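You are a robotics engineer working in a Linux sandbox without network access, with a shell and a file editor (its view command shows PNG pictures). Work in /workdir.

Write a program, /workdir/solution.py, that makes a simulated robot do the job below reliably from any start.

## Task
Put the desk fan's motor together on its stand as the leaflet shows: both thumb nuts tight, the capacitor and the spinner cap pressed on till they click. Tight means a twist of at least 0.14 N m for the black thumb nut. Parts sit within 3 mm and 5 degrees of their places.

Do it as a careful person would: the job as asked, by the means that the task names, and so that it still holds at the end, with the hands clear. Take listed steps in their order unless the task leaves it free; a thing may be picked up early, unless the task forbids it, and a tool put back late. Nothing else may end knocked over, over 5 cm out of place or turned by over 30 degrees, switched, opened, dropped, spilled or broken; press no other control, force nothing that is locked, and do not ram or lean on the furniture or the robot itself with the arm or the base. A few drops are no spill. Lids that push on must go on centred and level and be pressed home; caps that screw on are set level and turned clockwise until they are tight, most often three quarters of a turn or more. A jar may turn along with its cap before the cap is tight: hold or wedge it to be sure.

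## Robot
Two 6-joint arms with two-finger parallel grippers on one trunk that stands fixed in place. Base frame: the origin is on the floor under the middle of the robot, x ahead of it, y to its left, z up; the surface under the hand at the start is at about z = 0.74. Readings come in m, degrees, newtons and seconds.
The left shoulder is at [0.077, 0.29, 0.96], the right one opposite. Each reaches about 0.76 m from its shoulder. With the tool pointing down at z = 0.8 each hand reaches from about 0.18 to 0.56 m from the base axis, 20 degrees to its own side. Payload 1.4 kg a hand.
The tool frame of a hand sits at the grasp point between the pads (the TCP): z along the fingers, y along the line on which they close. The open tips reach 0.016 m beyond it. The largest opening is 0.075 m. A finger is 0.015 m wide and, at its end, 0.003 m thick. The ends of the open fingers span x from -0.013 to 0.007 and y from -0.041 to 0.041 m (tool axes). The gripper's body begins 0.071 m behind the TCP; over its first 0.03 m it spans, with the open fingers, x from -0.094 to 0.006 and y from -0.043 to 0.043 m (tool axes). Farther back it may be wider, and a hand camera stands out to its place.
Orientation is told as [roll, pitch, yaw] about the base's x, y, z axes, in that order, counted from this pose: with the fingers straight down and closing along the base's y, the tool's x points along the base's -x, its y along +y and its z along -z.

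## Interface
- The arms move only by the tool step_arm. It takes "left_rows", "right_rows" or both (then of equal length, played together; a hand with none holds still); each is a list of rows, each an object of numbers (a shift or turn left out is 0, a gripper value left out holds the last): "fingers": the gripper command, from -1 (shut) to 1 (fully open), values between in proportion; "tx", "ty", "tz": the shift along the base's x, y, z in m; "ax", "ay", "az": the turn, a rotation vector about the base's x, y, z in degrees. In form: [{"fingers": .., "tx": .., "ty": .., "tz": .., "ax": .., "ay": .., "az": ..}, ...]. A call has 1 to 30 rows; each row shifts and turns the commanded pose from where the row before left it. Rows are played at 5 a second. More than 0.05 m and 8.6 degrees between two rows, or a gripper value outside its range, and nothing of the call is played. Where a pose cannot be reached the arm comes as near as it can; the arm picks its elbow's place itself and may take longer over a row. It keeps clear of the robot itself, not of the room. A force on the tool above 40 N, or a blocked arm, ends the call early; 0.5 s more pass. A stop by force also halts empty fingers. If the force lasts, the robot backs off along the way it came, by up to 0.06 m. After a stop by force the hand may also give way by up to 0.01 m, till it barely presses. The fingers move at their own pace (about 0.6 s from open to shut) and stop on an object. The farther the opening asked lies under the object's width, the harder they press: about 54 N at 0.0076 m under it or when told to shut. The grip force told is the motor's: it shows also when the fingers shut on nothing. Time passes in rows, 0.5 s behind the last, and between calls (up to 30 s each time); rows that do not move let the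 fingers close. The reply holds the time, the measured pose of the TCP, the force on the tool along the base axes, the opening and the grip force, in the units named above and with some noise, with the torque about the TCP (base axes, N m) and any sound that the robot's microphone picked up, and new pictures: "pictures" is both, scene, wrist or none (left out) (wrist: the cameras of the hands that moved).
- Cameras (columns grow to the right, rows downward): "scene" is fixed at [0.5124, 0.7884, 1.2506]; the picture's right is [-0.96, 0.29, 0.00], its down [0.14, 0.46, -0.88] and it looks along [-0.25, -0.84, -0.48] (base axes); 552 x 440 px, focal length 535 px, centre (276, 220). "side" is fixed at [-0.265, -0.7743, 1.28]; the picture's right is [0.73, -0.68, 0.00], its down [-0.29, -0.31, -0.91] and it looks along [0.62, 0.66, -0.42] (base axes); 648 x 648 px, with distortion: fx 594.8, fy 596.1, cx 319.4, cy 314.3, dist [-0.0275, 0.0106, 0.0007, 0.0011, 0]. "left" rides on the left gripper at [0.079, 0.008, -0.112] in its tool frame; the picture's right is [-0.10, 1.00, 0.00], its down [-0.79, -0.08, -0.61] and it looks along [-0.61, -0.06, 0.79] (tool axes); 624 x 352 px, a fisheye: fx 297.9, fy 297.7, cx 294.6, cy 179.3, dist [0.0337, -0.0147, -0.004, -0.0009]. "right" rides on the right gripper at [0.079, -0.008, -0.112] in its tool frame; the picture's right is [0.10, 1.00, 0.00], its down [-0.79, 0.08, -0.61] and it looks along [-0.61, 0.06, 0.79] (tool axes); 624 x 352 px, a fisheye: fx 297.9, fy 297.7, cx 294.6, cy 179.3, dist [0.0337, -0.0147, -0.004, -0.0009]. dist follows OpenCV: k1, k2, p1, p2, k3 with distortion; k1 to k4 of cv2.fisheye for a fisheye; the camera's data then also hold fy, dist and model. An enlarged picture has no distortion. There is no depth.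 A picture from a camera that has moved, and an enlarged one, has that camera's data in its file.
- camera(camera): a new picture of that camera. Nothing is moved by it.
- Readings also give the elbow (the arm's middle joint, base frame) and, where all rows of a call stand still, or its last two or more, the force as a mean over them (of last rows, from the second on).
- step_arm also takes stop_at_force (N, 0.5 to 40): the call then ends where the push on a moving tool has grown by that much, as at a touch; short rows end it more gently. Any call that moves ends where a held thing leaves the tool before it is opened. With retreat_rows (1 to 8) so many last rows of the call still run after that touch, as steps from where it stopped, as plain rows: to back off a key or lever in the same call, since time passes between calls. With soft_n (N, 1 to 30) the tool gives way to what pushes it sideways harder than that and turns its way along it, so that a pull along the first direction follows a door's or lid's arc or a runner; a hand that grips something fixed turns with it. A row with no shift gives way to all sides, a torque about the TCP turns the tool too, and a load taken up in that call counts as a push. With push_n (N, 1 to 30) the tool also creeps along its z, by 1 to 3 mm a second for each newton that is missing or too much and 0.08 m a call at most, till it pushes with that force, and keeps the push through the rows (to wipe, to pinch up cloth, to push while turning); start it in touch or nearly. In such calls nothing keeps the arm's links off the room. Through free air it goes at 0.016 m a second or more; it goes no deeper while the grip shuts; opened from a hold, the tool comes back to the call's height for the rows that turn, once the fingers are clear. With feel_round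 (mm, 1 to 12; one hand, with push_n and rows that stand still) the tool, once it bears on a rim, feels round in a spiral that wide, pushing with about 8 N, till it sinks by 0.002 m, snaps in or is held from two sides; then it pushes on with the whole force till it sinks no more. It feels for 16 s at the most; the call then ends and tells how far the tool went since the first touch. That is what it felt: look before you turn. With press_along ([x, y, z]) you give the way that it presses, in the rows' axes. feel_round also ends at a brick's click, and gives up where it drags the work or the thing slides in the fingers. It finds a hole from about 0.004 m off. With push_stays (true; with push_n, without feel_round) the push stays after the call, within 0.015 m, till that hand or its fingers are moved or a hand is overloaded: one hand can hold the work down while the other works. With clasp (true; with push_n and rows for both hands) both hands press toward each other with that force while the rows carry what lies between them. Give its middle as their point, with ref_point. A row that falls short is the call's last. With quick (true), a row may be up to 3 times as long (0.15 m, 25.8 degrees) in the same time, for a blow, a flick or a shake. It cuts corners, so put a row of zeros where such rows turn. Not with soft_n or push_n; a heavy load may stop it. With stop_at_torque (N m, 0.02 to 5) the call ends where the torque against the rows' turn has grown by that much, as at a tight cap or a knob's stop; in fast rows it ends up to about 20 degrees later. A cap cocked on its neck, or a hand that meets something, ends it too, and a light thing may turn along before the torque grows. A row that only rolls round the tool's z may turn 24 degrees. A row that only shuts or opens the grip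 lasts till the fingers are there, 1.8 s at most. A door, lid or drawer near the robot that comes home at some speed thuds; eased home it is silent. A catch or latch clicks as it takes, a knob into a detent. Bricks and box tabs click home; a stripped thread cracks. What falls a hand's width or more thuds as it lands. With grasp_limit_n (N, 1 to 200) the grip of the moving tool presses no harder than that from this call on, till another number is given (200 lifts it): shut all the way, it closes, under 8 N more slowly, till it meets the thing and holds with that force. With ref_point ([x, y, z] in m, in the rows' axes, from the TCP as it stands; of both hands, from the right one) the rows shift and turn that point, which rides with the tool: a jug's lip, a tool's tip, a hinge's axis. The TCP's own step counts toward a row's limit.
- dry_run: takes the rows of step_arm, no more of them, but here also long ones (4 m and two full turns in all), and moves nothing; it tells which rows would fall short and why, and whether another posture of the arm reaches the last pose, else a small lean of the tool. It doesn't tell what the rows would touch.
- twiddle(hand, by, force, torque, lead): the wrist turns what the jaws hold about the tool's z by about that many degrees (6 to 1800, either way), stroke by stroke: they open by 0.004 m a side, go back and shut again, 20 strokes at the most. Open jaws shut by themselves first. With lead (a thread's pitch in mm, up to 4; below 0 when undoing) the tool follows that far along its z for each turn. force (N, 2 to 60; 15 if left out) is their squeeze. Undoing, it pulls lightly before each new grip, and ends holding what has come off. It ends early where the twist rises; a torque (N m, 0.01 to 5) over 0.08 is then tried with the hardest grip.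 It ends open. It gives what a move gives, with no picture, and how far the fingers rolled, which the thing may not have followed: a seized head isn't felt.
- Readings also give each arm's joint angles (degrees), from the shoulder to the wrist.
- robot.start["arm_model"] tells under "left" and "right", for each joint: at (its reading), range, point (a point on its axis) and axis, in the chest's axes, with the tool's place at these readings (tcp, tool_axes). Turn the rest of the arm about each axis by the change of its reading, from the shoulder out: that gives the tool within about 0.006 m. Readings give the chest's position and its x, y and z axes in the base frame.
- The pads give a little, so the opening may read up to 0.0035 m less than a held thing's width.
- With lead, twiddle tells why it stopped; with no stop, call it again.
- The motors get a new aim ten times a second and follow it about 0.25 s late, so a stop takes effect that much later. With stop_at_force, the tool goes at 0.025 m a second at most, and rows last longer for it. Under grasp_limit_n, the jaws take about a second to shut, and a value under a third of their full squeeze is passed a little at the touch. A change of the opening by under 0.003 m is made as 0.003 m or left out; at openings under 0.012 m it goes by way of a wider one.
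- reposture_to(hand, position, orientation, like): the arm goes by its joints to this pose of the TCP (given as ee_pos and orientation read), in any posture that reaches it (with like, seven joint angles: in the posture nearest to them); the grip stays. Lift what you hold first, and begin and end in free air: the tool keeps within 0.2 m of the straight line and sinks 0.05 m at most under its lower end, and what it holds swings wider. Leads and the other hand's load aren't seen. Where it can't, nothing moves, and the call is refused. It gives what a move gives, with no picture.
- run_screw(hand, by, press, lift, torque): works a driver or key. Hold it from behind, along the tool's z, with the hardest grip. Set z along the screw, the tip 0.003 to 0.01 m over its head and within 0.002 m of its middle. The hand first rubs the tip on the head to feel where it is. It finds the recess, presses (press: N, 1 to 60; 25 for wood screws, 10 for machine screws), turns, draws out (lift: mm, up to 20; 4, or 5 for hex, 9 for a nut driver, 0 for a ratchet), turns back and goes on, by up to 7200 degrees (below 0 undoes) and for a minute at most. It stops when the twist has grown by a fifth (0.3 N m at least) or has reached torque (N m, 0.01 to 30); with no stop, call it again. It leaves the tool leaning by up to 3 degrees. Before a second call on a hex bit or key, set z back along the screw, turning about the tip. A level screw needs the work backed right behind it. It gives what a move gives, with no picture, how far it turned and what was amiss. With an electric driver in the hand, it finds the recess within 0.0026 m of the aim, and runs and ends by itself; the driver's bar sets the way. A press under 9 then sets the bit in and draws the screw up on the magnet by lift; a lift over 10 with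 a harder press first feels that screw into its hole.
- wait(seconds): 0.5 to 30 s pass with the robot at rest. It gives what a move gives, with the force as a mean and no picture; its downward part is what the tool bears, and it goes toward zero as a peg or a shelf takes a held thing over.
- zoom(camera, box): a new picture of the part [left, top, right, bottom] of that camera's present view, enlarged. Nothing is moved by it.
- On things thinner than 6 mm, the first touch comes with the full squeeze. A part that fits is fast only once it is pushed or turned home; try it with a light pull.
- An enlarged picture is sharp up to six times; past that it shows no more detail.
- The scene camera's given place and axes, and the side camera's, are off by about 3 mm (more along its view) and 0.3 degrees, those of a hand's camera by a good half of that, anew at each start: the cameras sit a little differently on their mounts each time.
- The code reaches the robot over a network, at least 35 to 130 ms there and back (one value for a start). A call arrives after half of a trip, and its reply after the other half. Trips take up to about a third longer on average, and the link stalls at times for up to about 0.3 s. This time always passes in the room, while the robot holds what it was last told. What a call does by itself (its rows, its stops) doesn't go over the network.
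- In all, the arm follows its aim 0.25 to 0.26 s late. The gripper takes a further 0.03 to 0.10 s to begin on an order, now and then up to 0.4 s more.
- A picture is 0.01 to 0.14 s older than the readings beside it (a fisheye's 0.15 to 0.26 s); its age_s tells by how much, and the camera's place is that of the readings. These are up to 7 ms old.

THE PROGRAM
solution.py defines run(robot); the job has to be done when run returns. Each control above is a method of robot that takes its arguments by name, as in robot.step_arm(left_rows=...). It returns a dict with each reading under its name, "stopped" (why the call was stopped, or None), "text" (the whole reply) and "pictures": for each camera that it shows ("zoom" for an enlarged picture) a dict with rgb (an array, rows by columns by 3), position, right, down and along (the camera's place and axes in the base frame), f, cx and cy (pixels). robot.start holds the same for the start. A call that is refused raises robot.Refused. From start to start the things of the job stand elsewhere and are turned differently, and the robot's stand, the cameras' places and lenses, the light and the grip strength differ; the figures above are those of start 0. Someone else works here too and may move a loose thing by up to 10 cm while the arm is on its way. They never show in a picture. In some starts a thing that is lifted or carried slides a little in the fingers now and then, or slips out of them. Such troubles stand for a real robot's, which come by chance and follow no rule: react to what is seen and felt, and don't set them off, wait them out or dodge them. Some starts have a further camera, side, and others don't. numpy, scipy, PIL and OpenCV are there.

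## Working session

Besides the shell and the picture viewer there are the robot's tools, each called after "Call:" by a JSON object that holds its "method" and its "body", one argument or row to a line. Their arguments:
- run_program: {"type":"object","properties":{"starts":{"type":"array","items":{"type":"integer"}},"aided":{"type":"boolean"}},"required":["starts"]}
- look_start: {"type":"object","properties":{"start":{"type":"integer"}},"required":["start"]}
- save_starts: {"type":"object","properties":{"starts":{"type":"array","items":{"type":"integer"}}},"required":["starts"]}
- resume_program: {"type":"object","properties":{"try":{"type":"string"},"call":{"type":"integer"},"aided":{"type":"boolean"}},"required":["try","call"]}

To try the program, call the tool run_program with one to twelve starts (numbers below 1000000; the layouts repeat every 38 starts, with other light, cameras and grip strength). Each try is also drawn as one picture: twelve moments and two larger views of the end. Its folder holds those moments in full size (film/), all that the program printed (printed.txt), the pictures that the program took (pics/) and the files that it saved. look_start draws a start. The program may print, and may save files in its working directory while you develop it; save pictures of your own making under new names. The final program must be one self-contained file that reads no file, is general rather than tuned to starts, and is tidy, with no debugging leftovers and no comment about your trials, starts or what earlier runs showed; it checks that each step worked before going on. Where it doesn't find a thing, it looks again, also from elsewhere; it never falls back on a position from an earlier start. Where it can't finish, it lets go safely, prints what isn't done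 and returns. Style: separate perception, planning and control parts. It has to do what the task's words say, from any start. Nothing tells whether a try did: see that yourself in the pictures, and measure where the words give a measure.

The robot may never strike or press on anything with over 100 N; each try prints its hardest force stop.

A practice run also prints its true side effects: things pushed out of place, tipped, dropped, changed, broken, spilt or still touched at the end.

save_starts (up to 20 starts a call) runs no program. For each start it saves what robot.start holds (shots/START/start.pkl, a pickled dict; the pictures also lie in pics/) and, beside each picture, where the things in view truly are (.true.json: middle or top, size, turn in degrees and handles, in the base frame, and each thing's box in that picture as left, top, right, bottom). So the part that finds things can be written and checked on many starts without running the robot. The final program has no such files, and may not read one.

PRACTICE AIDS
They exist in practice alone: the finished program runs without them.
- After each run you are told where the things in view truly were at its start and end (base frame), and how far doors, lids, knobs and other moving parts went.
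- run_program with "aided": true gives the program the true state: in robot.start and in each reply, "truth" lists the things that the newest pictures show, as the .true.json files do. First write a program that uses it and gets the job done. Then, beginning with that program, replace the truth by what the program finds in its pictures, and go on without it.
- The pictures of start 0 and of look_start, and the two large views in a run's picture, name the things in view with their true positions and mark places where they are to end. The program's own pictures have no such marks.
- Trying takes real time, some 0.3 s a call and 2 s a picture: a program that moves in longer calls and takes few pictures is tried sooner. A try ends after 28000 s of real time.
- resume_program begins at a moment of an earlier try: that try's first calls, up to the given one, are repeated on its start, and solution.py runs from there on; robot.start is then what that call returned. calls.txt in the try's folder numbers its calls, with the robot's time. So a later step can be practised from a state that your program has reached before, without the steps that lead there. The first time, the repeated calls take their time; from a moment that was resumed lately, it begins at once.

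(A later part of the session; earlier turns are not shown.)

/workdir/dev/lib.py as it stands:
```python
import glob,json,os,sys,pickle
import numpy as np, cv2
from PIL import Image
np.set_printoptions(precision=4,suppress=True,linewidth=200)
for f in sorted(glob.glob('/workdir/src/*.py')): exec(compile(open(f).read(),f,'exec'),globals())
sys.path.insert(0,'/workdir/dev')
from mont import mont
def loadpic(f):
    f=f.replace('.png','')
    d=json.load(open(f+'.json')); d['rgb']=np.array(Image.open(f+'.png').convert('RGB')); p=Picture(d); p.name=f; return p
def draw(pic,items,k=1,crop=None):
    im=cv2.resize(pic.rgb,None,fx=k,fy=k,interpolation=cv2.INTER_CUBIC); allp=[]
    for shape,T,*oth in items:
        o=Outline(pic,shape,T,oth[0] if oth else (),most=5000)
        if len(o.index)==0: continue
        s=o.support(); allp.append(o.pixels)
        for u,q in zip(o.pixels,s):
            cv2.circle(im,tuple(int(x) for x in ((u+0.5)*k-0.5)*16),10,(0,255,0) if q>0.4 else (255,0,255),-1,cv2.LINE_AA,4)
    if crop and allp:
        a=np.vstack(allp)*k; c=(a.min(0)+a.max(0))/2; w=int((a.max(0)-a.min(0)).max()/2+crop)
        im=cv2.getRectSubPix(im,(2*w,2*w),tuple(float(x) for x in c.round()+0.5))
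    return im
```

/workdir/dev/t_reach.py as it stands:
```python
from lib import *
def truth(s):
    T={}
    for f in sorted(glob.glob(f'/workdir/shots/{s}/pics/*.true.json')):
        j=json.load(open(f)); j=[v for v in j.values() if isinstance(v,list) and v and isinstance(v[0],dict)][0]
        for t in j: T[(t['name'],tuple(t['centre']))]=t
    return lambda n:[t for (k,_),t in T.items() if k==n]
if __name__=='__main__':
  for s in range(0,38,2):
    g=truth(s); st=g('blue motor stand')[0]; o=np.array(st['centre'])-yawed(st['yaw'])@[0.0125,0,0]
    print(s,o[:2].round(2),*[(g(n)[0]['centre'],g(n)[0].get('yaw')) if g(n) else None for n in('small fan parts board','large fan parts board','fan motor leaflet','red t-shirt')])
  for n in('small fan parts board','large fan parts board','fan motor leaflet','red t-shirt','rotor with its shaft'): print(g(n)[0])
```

```bash
cd /workdir; cat src/30_kin.py; sed -n 1,154p src/15_things.py; cat dev/t_plan3.py; ls; ls tries 2>/dev/null | tail -20
```

```text
# ======================================================================================
# Arm model
# ======================================================================================

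TOOL_DOWN = np.diag([-1.0, 1.0, -1.0])


def tool_rotation(yaw, lean=0.0):
    """The tool's axes with the fingers down and leaning away from the camera, then turned by yaw."""
    return turns(UP, np.radians(yaw)) @ turns([0, -1.0, 0], np.radians(lean)) @ TOOL_DOWN


class Chain:
    """The arm as its motors know it: a turning base, three parallel joints and a wrist of two.

    Joint angles are in radians; all methods take one of a kind or a stack.
    """

    def __init__(self, model, chest):
        real = [k for k, axis in enumerate(model["axis"]) if np.linalg.norm(axis) > 0.5]
        self.at = np.radians(model["at"])[real]
        self.limits = np.radians(model["range"])[real]
        self.points = np.array(model["point"])[real] + chest
        self.axes = unit(np.array(model["axis"])[real])
        self.tool = pose(np.array(model["tcp"]) + chest,
                         Rotation.from_matrix(np.array(model["tool_axes"]).T).as_matrix())
        self.outward = np.cross(self.axes[1], UP)
        wrist = self.points[4] + self.axes[4] * ((self.points[5] - self.points[4]) @ self.axes[4])
        self.wrist = carry(inverse(self.tool), wrist)
        plane = (np.vstack([self.points[1:4], wrist]) - self.points[0]) @ (self.outward + 1j * UP)
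        self.shoulder, self.links = plane[0], np.diff(plane)

    def frames(self, q):
        """The tool's pose, and a point on each joint's axis and its direction."""
        q = np.asarray(q, float)
        T, points, axes = np.broadcast_to(np.eye(4), q.shape[:-1] + (4, 4)), [], []
        for k, (point, axis) in enumerate(zip(self.points, self.axes)):
            points.append(carry(T, point))
            axes.append(T[..., :3, :3] @ axis)
            rotation = turns(axis, q[..., k] - self.at[k])
            T = T @ pose(point - rotation @ point, rotation)
        return T @ self.tool, np.stack(points, -2), np.stack(axes, -2)

    def forward(self, q):
        return self.frames(q)[0]

    def solve(self, T):
        """Joint angles for a tool pose, elbow up, whatever the limits; nan beyond the arm's length."""
        def angle(a, b, axis):
            return np.arctan2(np.cross(a, b) @ axis, np.sum(a * b, -1) - (a @ axis) * (b @ axis))

        pitch, side, roll = self.axes[3:]
        wrist = carry(T, self.wrist) - self.points[0]
        base = angle(self.outward, wrist, self.axes[0])
        rest = turns(self.axes[0], -base) @ T[..., :3, :3] @ self.tool[:3, :3].T
        pointing = rest @ roll
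        level = np.cross(side, pitch) * np.sign(np.cross(side, pitch) @ roll)
        aside = (np.arcsin(np.clip(pointing @ pitch, -1, 1)) * np.sign(np.cross(side, level) @ pitch)
                 - angle(level, roll, side))
        bow = angle(turns(side, aside) @ roll, pointing, pitch)
        spin = angle(side, turns(side, -aside) @ turns(pitch, -bow) @ rest @ side, roll)
        upper, fore, hand = self.links
        span = np.hypot(wrist[..., 0], wrist[..., 1]) + 1j * wrist[..., 2] - self.shoulder - hand * np.exp(-1j * bow)
        cosine = (abs(span) ** 2 + abs(upper) ** 2 - abs(fore) ** 2) / (2 * abs(span) * abs(upper))
        raised = abs(upper) * np.exp(1j * (np.angle(span) + np.arccos(np.where(np.abs(cosine) < 1, cosine, np.nan))))
        with np.errstate(invalid="ignore"):
            first, second = -np.angle(raised / upper), -np.angle((span - raised) / fore)
        q = self.at + np.stack([base, first, second - first, bow - second, aside, spin], -1)
        middle = self.limits.mean(1)
        return middle + wrap(q - middle, 2 * np.pi)

    def elbow_room(self, q):
        """How far the hand is from the robot's shelf, from the arm's foot and from the upper arm."""
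        T, points, _ = self.frames(q)
        balls = carry(T, [(0.074, 0, -0.131), (-0.028, 0, -0.06), (-0.06, 0, -0.08)])
        shelf = np.linalg.norm(balls - np.clip(balls, (-0.1, -0.42, 0.81), (0.15, 0.42, 0.86)), axis=-1)
        foot = distance_to_line(balls, self.points[0] - 0.04 * UP, self.points[0] + 0.045 * UP) - 0.022
        upper = distance_to_line(balls, points[..., 1:2, :], points[..., 2:3, :]) - 0.031
        return (np.minimum(shelf, np.minimum(foot, upper)) - (0.039, 0.08, 0.08)).min(-1)

    def slack(self, q):
        """How far, in degrees, the posture is from a joint's limit, the stretched elbow and the robot itself."""
        stretched = self.at[2] + np.angle(self.links[1] / self.links[0])
        margins = np.minimum(q - self.limits[:, 0], self.limits[:, 1] - q).min(-1)
        margins = np.degrees(np.minimum(margins, (q[..., 2] - stretched) / 2 - 0.1))
        return np.nan_to_num(np.minimum(margins, self.elbow_room(q) / (2 * MM) - 2), nan=-90.0)

    def loads(self, q):
        """The torques of the arm's own weight on its joints (N m)."""
        T, points, axes = self.frames(q)
        centres = [(points[..., k, :] + points[..., k + 1, :]) / 2 for k in range(1, 5)] + [carry(T, (-0.035, 0, -0.1))]
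        torques = np.zeros(np.shape(q))
        for last, (mass, centre) in enumerate(zip((1.3, 1.0, 0.45, 0.4, 0.75), centres), 2):
            moments = np.cross(centre[..., None, :] - points[..., :last, :], -9.81 * mass * UP)
            torques[..., :last] += np.sum(moments * axes[..., :last, :], -1)
        return torques


class TrueArm:
    """Where the tool really is for given joint readings.

    Its errors: the joints' zeros (6), their give under the arm's weight (4), the play in them, which
    changes as they move (6), the place of the base (6) and that of the tool on the wrist (6).
    The first joint bears no weight, so it trails its motor by its backlash either way.
    """

    ZERO, GIVE, PLAY, BASE, TOOL = slice(0, 6), slice(6, 10), slice(10, 16), slice(16, 22), slice(22, 28)
    PLAY_SIZE = np.radians([0.06, 0.05, 0.05, 0.12, 0.12, 0.12])
    BACKLASH = np.radians(0.12)

    def __init__(self, chain):
        self.chain, self.trail = chain, 0.0
        self.errors = np.zeros(28)
        self.errors[self.GIVE] = np.radians([0.03, 0.03, 0.5, 0.4])
        self.doubt = np.r_[np.radians([1.5, 0.6, 1.0, 3.0, 1.3, 2.6, 0.05, 0.12, 0.45, 0.5]), self.PLAY_SIZE,
                           np.array([6, 4, 3]) * MM, np.radians([0.25, 0.35, 0.1]),
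                           np.full(3, 0.6 * MM), np.radians([0.2] * 3)]

    def _bent(self, q):
        bend = self.errors[self.ZERO] + self.errors[self.PLAY]
        return bend + np.r_[0, self.errors[self.GIVE], 0] * self.chain.loads(q) - self.trail * np.eye(6)[0]

    def follow(self, motion):
        """Takes note of a motion of the joints."""
        self.trail = float(np.clip(self.trail + motion[0], -self.BACKLASH, self.BACKLASH))

    def _ends(self):
        foot = self.chain.points[0]
        return nudged(pose(foot), self.errors[self.BASE]) @ pose(-foot), nudged(np.eye(4), self.errors[self.TOOL])

    def forward(self, q):
        base, tool = self._ends()
        return base @ self.chain.forward(q + self._bent(q)) @ tool

    def solve(self, T):
        """The joint readings at which the tool is really at T."""
        base, tool = self._ends()
        real = self.chain.solve(inverse(base) @ T @ inverse(tool))
        return real - self._bent(real - self._bent(real))

    def slopes(self, q, point):
        """The twist, at a point that rides with the tool, for a unit of each error."""
        T, points, axes = self.chain.frames(q + self._bent(q))
        joints = np.r_[np.cross(axes, point - points).T, axes.T]
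        return np.c_[joints, (joints * self.chain.loads(q))[:, 1:5], joints, lever(point - points[0]),
                     lever(point - T[:3, 3]) @ both(T[:3, :3])]
def corner_spots(half=25.5):
    return list(itertools.product((half, -half), repeat=2))


def stand_shape():
    """The stand, seen from the motor's axis on the table; x points to the capacitor's clip."""
    solids = [rounded_box((-60, 85), (-55, 55), (2, 14), 2.7), slab(31.05, 4.7, 14, 17.45),
              cylinder(12, 17.45, 24.9, bore=7.9, count=48)]
    solids += [cylinder(5.15, 17.45, 37, x, y) for x, y in corner_spots()]
    tip = [(2.4 * np.cos(a), 84.2 + 2.4 * np.sin(a)) for a in np.radians([0, 20, 40, 60, 80])]
    for s in (1, -1):
        solids += [lathe([(2.4, 37)] + tip, 25.5 * s, 25.5 * s, count=24),
                   box((29.4 * s, 31.1 * s), (-21, 21), (17.45, 23.5)),
                   box((-21, 21), (29.4 * s, 31.1 * s), (17.45, 23.5)),
                   box((49.4, 71), (19 * s, 21.85 * s), (14, 20.7)),
                   box((49.4, 52.3), (9.1 * s, 19 * s), (14, 20.7)),
                   box((68.1, 71), (9.1 * s, 19 * s), (14, 20.7))]
    return Shape(solids)


def stator_shape():
    holes = [(x, y, 3.1) for x, y in corner_spots()] + [(0, 0, 18.25)]
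    return Shape([slab(31, 5.2, 0, 18, holes=holes), cylinder(27, 18, 26, bore=19, weight=0),
                  cylinder(27, -8, 0, bore=19, weight=0)])


def rotor_shape():
    return Shape([lathe([(3, 0), (3.95, 1), (3.95, 16.2)], weight=0.3),
                  lathe([(15.95, 16.2), (17.15, 17.4), (17.15, 33), (15.95, 34.2)], count=48),
                  lathe([(3.98, 34.2), (3.98, 68), (2.97, 69)]), lathe([(2.97, 69), (2.97, 104), (2, 105)])])


def nut_shape():
    solids = [cylinder(9.9, 3, 13.1, bore=2.9, count=48), cylinder(6, 0, 3, bore=2.9)]
    for solid in solids:
        solid.edges[np.linalg.norm(solid.edges[:, :3] - 3 * MM * UP, axis=1) < 3.2 * MM, 12] = 0
    return Shape(solids)


def cap_shape():
    profile = [(12.1, 0), (12.1, 12.05), (11.35, 16.1), (7.9, 19.85), (3.0, 21.2)]
    return Shape([lathe(profile, count=48), cylinder(3.3, -0.02, 1)])


def shell_shape():
    vents = [(19 * np.cos(a), 19 * np.sin(a), 3.87) for a in np.radians(np.arange(22.5, 360, 45))]
    solids = [slab(31, 5, 13, 16, holes=[(x, y, 3.1) for x, y in corner_spots()] + vents + [(0, 0, 4.3)]),
              cylinder(9, 16, 21, bore=4.3)]
    solids += [cylinder(5.4, 0, 13, x, y, bore=3.1, weight=0.5) for x, y in corner_spots()]
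    for s in (1, -1):
        solids += [box((29.2 * s, 31 * s), (-21, 21), (4, 13), weight=0.5),
                   box((-21, 21), (29.2 * s, 31 * s), (4, 13), weight=0.5)]
    return Shape(solids)


def blade_shape():
    rim = np.array([(16.3, 7.4, 14.9), (32, 18.3, 14.9), (42.4, 29.3, 15.1), (49.3, 34.2, 15.2), (57.8, 36.2, 15.4),
                    (69.5, 33.1, 15.3), (86.3, 11.7, 10.8), (84, -19.3, 6.1), (65, -41.1, 2.8), (51.6, -45.4, 2.8),
                    (40.4, -44, 2.6), (32.7, -39.2, 2.5), (25.9, -31.8, 2.5), (13.9, -11.6, 2.6)])
    return Shape([cylinder(18.05, 0, 25.9, bore=3.25, count=48)]
                 + [Solid(rim @ yawed(a).T, weight=0.15, sheet=True) for a in (0, 120, 240)])


def finger_solids(side, gap):
    """A finger in the tool's frame: its tip, its shank, and its foot with the heel."""
    def section(z, back, inner, front_outer, back_outer):
        corners = [(6.7, inner), (6.7, front_outer), (back, inner), (back, back_outer)]
        return [(x, side * (gap / MM / 2 + y), z) for x, y in corners]

    end = [(x, side * (gap / MM / 2 + y), 16) for x in (-3.3, 5.5) for y in (0.7, 2.0)]
    knee, root = section(-13.2, -31, 0.8, 7.6, 4.1), section(-56, -68, 3, 25.7, 8)
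    heel = [(x, side * (gap / MM / 2 + y), z) for x, z in ((-52, -33), (-97, -51)) for y in (3, 12)]
    solids = [Solid(end + section(15, -4.3, 0.5, 2.6, 1.5) + knee, spacing=1.0), Solid(knee + root, spacing=3),
              Solid(root + heel + section(-71, -97, 3, 25.7, 14), weight=0, spacing=6)]
    for solid in solids[:2]:
        solid.edges[np.min(np.abs(solid.edges[:, 2:3] / MM - (-13.2, -56)), axis=1) < 0.01, 12] = 0
    return solids


@functools.lru_cache(maxsize=None)
def hand_of_gap(millimetres):
    body = [box((-97, 9), (-48, 48), (-105, -65.5), weight=0, spacing=10),
            cylinder(33, -143, -105, -44, weight=0, spacing=12, count=12),
            cylinder(92, -275, -143, -44, weight=0, spacing=20, count=12)]
    fingers = finger_solids(1, millimetres * MM) + finger_solids(-1, millimetres * MM)
    shape = Shape(fingers + body)
    shape.sharp[:] = False
    return shape


def hand_shape(gap):
    """The hand in the tool's frame, without its camera."""
    return hand_of_gap(round(gap / MM * 2) / 2)


PAD = np.array([1, 0, 10]) * MM
CAMERA_BODY = Shape([lathe([(12, -146), (22, -132), (22, -116), (12, -102)], 88, 0, count=8, weight=0, spacing=8),
                     box((-15, 80), (-14, 14), (-135, -112), weight=0, spacing=10)])
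ROBOT_SHELF = Shape([box((-100, 150), (-420, 420), (835, 890), weight=0, spacing=10)])

UNKNOWN_TABLE = Shape([ramp([(150, 740), (150, 865), (900, 865), (900, 740)], -700, 500),
                       ramp([(520, 865), (580, 1020), (900, 1020), (900, 865)], -700, 500)], 50 * MM)
LEAFLET = Shape([ramp([(0, 740), (100, 1015), (300, 1015), (300, 740)], -590, -90)], 50 * MM)
CLOTH = Shape([ramp([(170, 740), (178, 775), (265, 860), (450, 860), (450, 740)], -90, 250)], 50 * MM)
SOCKET = Shape([cylinder(12, 0, 17, weight=0, count=12)])


class Kind:
    """A kind of thing. Lengths come in mm.

    fold: how many turns about its z look alike (0: it is round). two_way: it is the same upside down.
    seats: where it belongs on the stand. mouth: how far over a seat it begins to engage.
    widths: across x, y and, if it may be taken by its ends, z. holds: the heights at which the pads may take it.
    Its span is how far it reaches out from its z, and its bulk is the point at whose height it does so.
    """

    def __init__(self, name, colours, shape, fold, two_way=False, seats=(), mouth=0, widths=(), holds=(), weight=0.1):
        self.name, self.colours, self.shape = name, colours, shape
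        self.fold, self.two_way, self.weight = fold, two_way, weight
        self.seats = [pose(np.array(seat) * MM) for seat in seats]
        self.mouth, self.widths, self.holds = mouth * MM, np.array(widths) * MM, np.array(holds) * MM
        self.middle = shape.centre if fold == 1 else shape.centre * UP
        spans = np.linalg.norm(shape.corners[:, :2], axis=1)
        self.span, self.bulk = spans.max(), np.r_[self.middle[:2], shape.corners[spans > 0.8 * spans.max(), 2].mean()]
        self.flip = pose(2 * self.middle * UP, about((0, 1, 0), 180))
        self.alike = pose(rotation=turns(UP, np.linspace(0, 2 * np.pi, fold or 36, endpoint=False)))
        if two_way:
            self.alike = np.concatenate([self.alike, self.alike @ self.flip])
        self.tumbles = len(widths) == 3
        self.tipping_axes = [(0, 1, 0)] if not fold else [(0, 1, 0), (1, 0, 0)] if self.tumbles else []
        self.sides = [about(axis, 90) for axis in self.tipping_axes]


STAND = Kind("stand", ["blue"], stand_shape(), 1, widths=(62, 62), holds=(21,), weight=0)
BUSH = Kind("bush", ["bronze"], Shape([cylinder(7.15, 0, 16.2, bore=4.3, count=48)]), 0, True,
            seats=[(0, 0, 18)], mouth=7, widths=(14, 14, 16), holds=(13, 11, 8))
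STATOR = Kind("stator", ["bronze", "black", "grey"], stator_shape(), 4, True,
              seats=[(0, 0, 37)], mouth=49.5, widths=(62, 62), holds=(8, 11), weight=2.3)
ROTOR = Kind("rotor", ["grey", "white"], rotor_shape(), 0,
             seats=[(0, 0, 22)], mouth=25, widths=(8, 8), holds=(56, 62), weight=1.5)
COLLAR = Kind("collar", ["red"], Shape([cylinder(7.06, 0, 11.1, bore=4.35, count=48)]), 0, True,
              seats=[(0, 0, 56.2)], mouth=71, widths=(14, 14, 11), holds=(5.5, 7.5))
SHELL = Kind("shell", ["white", "grey"], shell_shape(), 4,
             seats=[(0, 0, 55)], mouth=59, widths=(62, 62), holds=(8, 11), weight=0.4)
NUT = Kind("thumb nut", ["black"], nut_shape(), 0,
           seats=[(25.5, 25.5, 71), (-25.5, -25.5, 71)], mouth=15.5, widths=(20, 20, 13), holds=(8, 10))
CAPACITOR = Kind("capacitor", ["yellow"], Shape([rounded_box((-7, 7), (-18, 18), (0, 25), 1.6)]), 2,
                 seats=[(60.2, 0, 14)], mouth=7, widths=(14, 36, 25), holds=(16, 12.5))
BLADE = Kind("fan blade", ["teal"], blade_shape(), 3,
             seats=[(0, 0, 90.5)], mouth=36.5, widths=(36, 36), holds=(20.5, 22), weight=0.3)
CAP = Kind("spinner cap", ["white"], cap_shape(), 0, seats=[(0, 0, 116.5)], mouth=10, widths=(24, 24, 21), holds=(7, 9))
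STAND_TOP = Shape(STAND.shape.solids[1:])
SMALL_BOARD = Kind("small board", ["pale blue"], Shape([box((-135, 135), (-70, 70), (0, 8), spacing=3)], 8 * MM), 2)
LARGE_BOARD = Kind("large board", ["dark wood"], Shape([box((-145, 145), (-100, 100), (0, 8), spacing=3)], 8 * MM), 2)
from t_plan2 import *
import t_plan2
def one(job):
    s,seed=job
    w=setup(s); rng=np.random.default_rng(1000*seed+s)
    if seed:
        shift=np.r_[rng.normal(size=2)*3*MM,0]
        for t in w.things:
            if t.found: t.local=shifted(t.local,shift+rng.normal(size=3)*(1*MM,1*MM,0.7*MM*bool(t.kind.seats)))
        w.mark_out()
    w.fixtures.append((SOCKET,pose((*w.parts[2].pose[:2,3],BOARD_TOP))))
    place=w.place
    def placed(th,parent,T,d):
        place(th,parent,T,d); th.fitted=parent is w.stand
    w.place=placed
    inway=Planner.part_in_the_way; marks=[]
    def piw(P,th):
        o=inway(P,th)
        if o is None and not marks:
            marks.append(1); w.narrow_margin(); 
            if P.next_move(th,WAYS_DOWN): return th
            o=inway(P,th)
        return o
    Planner.part_in_the_way=piw
    try: return work(w,'%2d/%d '%(s,seed))+(' NARROWED' if marks else '')
    finally: Planner.part_in_the_way=inway
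if __name__=='__main__':
    from multiprocessing import Pool
    for o in Pool(2).imap(one,[(s,seed) for seed in (1,2) for s in range(38)]): print(o,flush=True)
dev
mk.sh
old
pics
runs
shots
solution.py
src
start0
v
```

```bash
cd /workdir; cat dev/t_plan2.py; cat dev/t_plan.py | head -40; ls runs | tail -5; ls runs/046*; cat runs/046*/*526*/printed.txt 2>/dev/null | head -30
```

```text
from t_plan import *
PURP=["seat", "on its foot", "seat at a slant", "on its side","as it is"]
def nm(P,th,purposes,step=None):
    hands=P.hands_for(th.centre)
    for how,h in itertools.product(purposes,hands):
        g=P.seat(step,LEANS[how]) if how in LEANS else P.set_down(h,th,how); r=g and P.transfer(h,th,g,(0,12,-12,24,-24) if how=='as it is' else (0,))
        if r:
            tag='SUTLA'[PURP.index(how)]; T=r[2].place
            if tag not in 'ST': th.local=turned_about(T,carry(T,th.kind.middle),swing(T[:3,2],UP)) if tag=='U' else T
            return '%s%s%.0f'%(tag,'' if h is hands[0] else '*',r[0])+('[%.0f/%.0f]'%(steepness(r[1].pose),steepness(r[2].pose)) if tag in 'ATL' else '')
def work(w,out):
    P=Planner(w); c0=float(P.site_cost(w.stand.pose)); g=P.sites()
    if g:
        r=[P.transfer(h,w.stand,g) for h in w.hands]; r=[x for x in r if x]
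        if r:
            c,a,b=min(r,key=lambda x:x[0]); tw=twist_between(w.stand.pose,b.place); out+='drag %.0fmm %.0fd l%.0f '%(np.linalg.norm(tw[:3])*1000,np.degrees(tw[5]),steepness(a.pose)); w.stand.local=b.place
        else: out+='NODRAG '
    out+='site %.0f>%.1f|'%(c0,P.site_cost(w.stand.pose))
    for th,step in zip(w.parts,STEPS):
        if not th.found: out+=' %s?'%th.kind.name[:3]; continue
        out+=' '+th.kind.name.split()[-1][:4]+':'; t0=time.time()
        for k in range(6):
            r=nm(P,th,PURP,step)
            if not r:
                o=P.part_in_the_way(th); r=o and nm(P,o,["on its foot","on its side","as it is"])
                if not r: out+='FAIL'; break
                out+='{%s %s}'%(o.kind.name,r); continue
            out+=r
            if r[0] in 'ST': break
        else: out+='LOOP'
        if time.time()-t0>8: out+='(%.0fs)'%(time.time()-t0)
        w.place(th,w.stand,w.stand.pose@step.seat,doubt_of(.001,1))
        if th.kind is NUT:
            c,first,deg=min((P.stroke(h,th,step.seat,.028) for h in w.hands),key=lambda x:x[0]); out+='a%.0f/%.0f'%(deg,steepness(first)) if np.isfinite(c) else 'aFAIL'
    return out
def one(s):
    w=setup(s); w.fixtures.append((SOCKET,pose((*w.parts[2].pose[:2,3],BOARD_TOP)))); return work(w,'%2d '%s)
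if __name__=='__main__':
    from multiprocessing import Pool
    for o in Pool(2).imap(one,[int(x) for x in sys.argv[1:]] or range(38)): print(o,flush=True)
from lib import *
from t_reach import truth
import time
NAMES={STAND:'blue motor stand',SMALL_BOARD:'small fan parts board',LARGE_BOARD:'large fan parts board',BUSH:'bronze bush',STATOR:'wound stator',ROTOR:'rotor with its shaft',COLLAR:'red fibre collar',SHELL:'front motor shell',NUT:'black thumb nut',CAPACITOR:'yellow run capacitor',BLADE:'teal fan blade',CAP:'white spinner cap'}
def setup(s,seed=0):
    st=pickle.load(open(f'/workdir/shots/{s}/start.pkl','rb')); w=World(st); g=truth(s); rng=np.random.default_rng(seed+s)
    for kind,n in NAMES.items():
        for th,t in zip(w.of_kind(kind),g(n)):
            R=yawed(t.get('yaw',0)+(90 if 'board' in n else 0)); c=np.array(t['centre']); tilt=t.get('tilt',0)
            if tilt>2:
                b=min(w.boards,key=lambda b:np.linalg.norm(b.centre-c)); l=carry(inverse(b.pose),c); d=np.abs(l[:2])-b.shape.hull.max(0)[:2]; k=d.argmax(); out=b.pose[:3,k]*np.sign(l[k])
                if kind is CAPACITOR: R=R@about((0,1,0),tilt*rng.choice([-1,1]))
                elif tilt>60: R=R@about((1,0,0),tilt)
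                else: R=about(np.cross(UP,out),tilt)@R
            T=pose(c-R@kind.shape.centre,R)
            if not kind.seats: T[2,3]=TABLE
            elif lowest(kind.shape,T)<TABLE: T[2,3]+=TABLE-lowest(kind.shape,T)
            w.place(th,ROOM,T,doubt_of(.001,1))
    w.mark_out(); w.keep_out=[]
    return w
def one(s):
    w=setup(s); P=Planner(w); out='%2d '%s; t0=time.time(); c0=float(P.site_cost(w.stand.pose)); g=P.sites()
    if g:
        r=[P.transfer(h,w.stand,g) for h in w.hands]; r=[x for x in r if x]
        if r:
            c,a,b=min(r,key=lambda x:x[0]); tw=twist_between(w.stand.pose,b.place); out+='drag %.0fmm %.0fd l%.0f '%(np.linalg.norm(tw[:3])*1000,np.degrees(tw[5]),steepness(a.pose)); w.stand.local=b.place
        else: out+='NODRAG '
    out+='site %.0f>%.1f (%.1fs)|'%(c0,P.site_cost(w.stand.pose),time.time()-t0); nuts=0
    for th in w.parts:
        if not th.found: out+=' %s?'%th.kind.name[:3]; continue
        seat=th.kind.seats[nuts if th.kind is NUT else 0]; nuts+=th.kind is NUT; short=6*MM*(th.kind in(COLLAR,NUT)); out+=' '+th.kind.name.split()[-1][:5]+':'; t0=time.time()
        hands=sorted(w.hands,key=lambda h:np.linalg.norm(h.base-th.centre))
        for k in range(4):
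            r=None
            for tag,mk in (('S',lambda h:P.seat(th,seat,33,short)),('U',lambda h:th.kind is not ROTOR and P.set_down(h,th,True)),('T',lambda h:P.seat(th,seat,47,short)),('L',lambda h:th.kind.sides and P.set_down(h,th,False))):
                for h in hands:
                    g=mk(h); r=g and P.transfer(h,th,g)
                    if r: break
                if r: break
            if not r: out+='FAIL'; break
046_start521
046_start524
046_start526
046_start528
046_start531
runs/046_start497:
calls.txt
film
film.png
pics
printed.txt
solution.py

runs/046_start502:
calls.txt
film
film.png
pics
printed.txt
solution.py

runs/046_start509:
calls.txt
film
film.png
pics
printed.txt
solution.py

runs/046_start515:
calls.txt
film
film.png
pics
printed.txt
solution.py

runs/046_start516:
calls.txt
film
film.png
pics
printed.txt
solution.py

runs/046_start519:
calls.txt
film
film.png
pics
printed.txt
solution.py

runs/046_start520:
calls.txt
film
film.png
pics
printed.txt
solution.py

runs/046_start521:
calls.txt
film
film.png
pics
printed.txt
solution.py

runs/046_start524:
calls.txt
film
film.png
pics
printed.txt
solution.py

runs/046_start526:
calls.txt
film
film.png
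pics
printed.txt
solution.py

runs/046_start528:
calls.txt
film
film.png
pics
printed.txt
solution.py

runs/046_start531:
calls.txt
film
film.png
pics
printed.txt
solution.py
```

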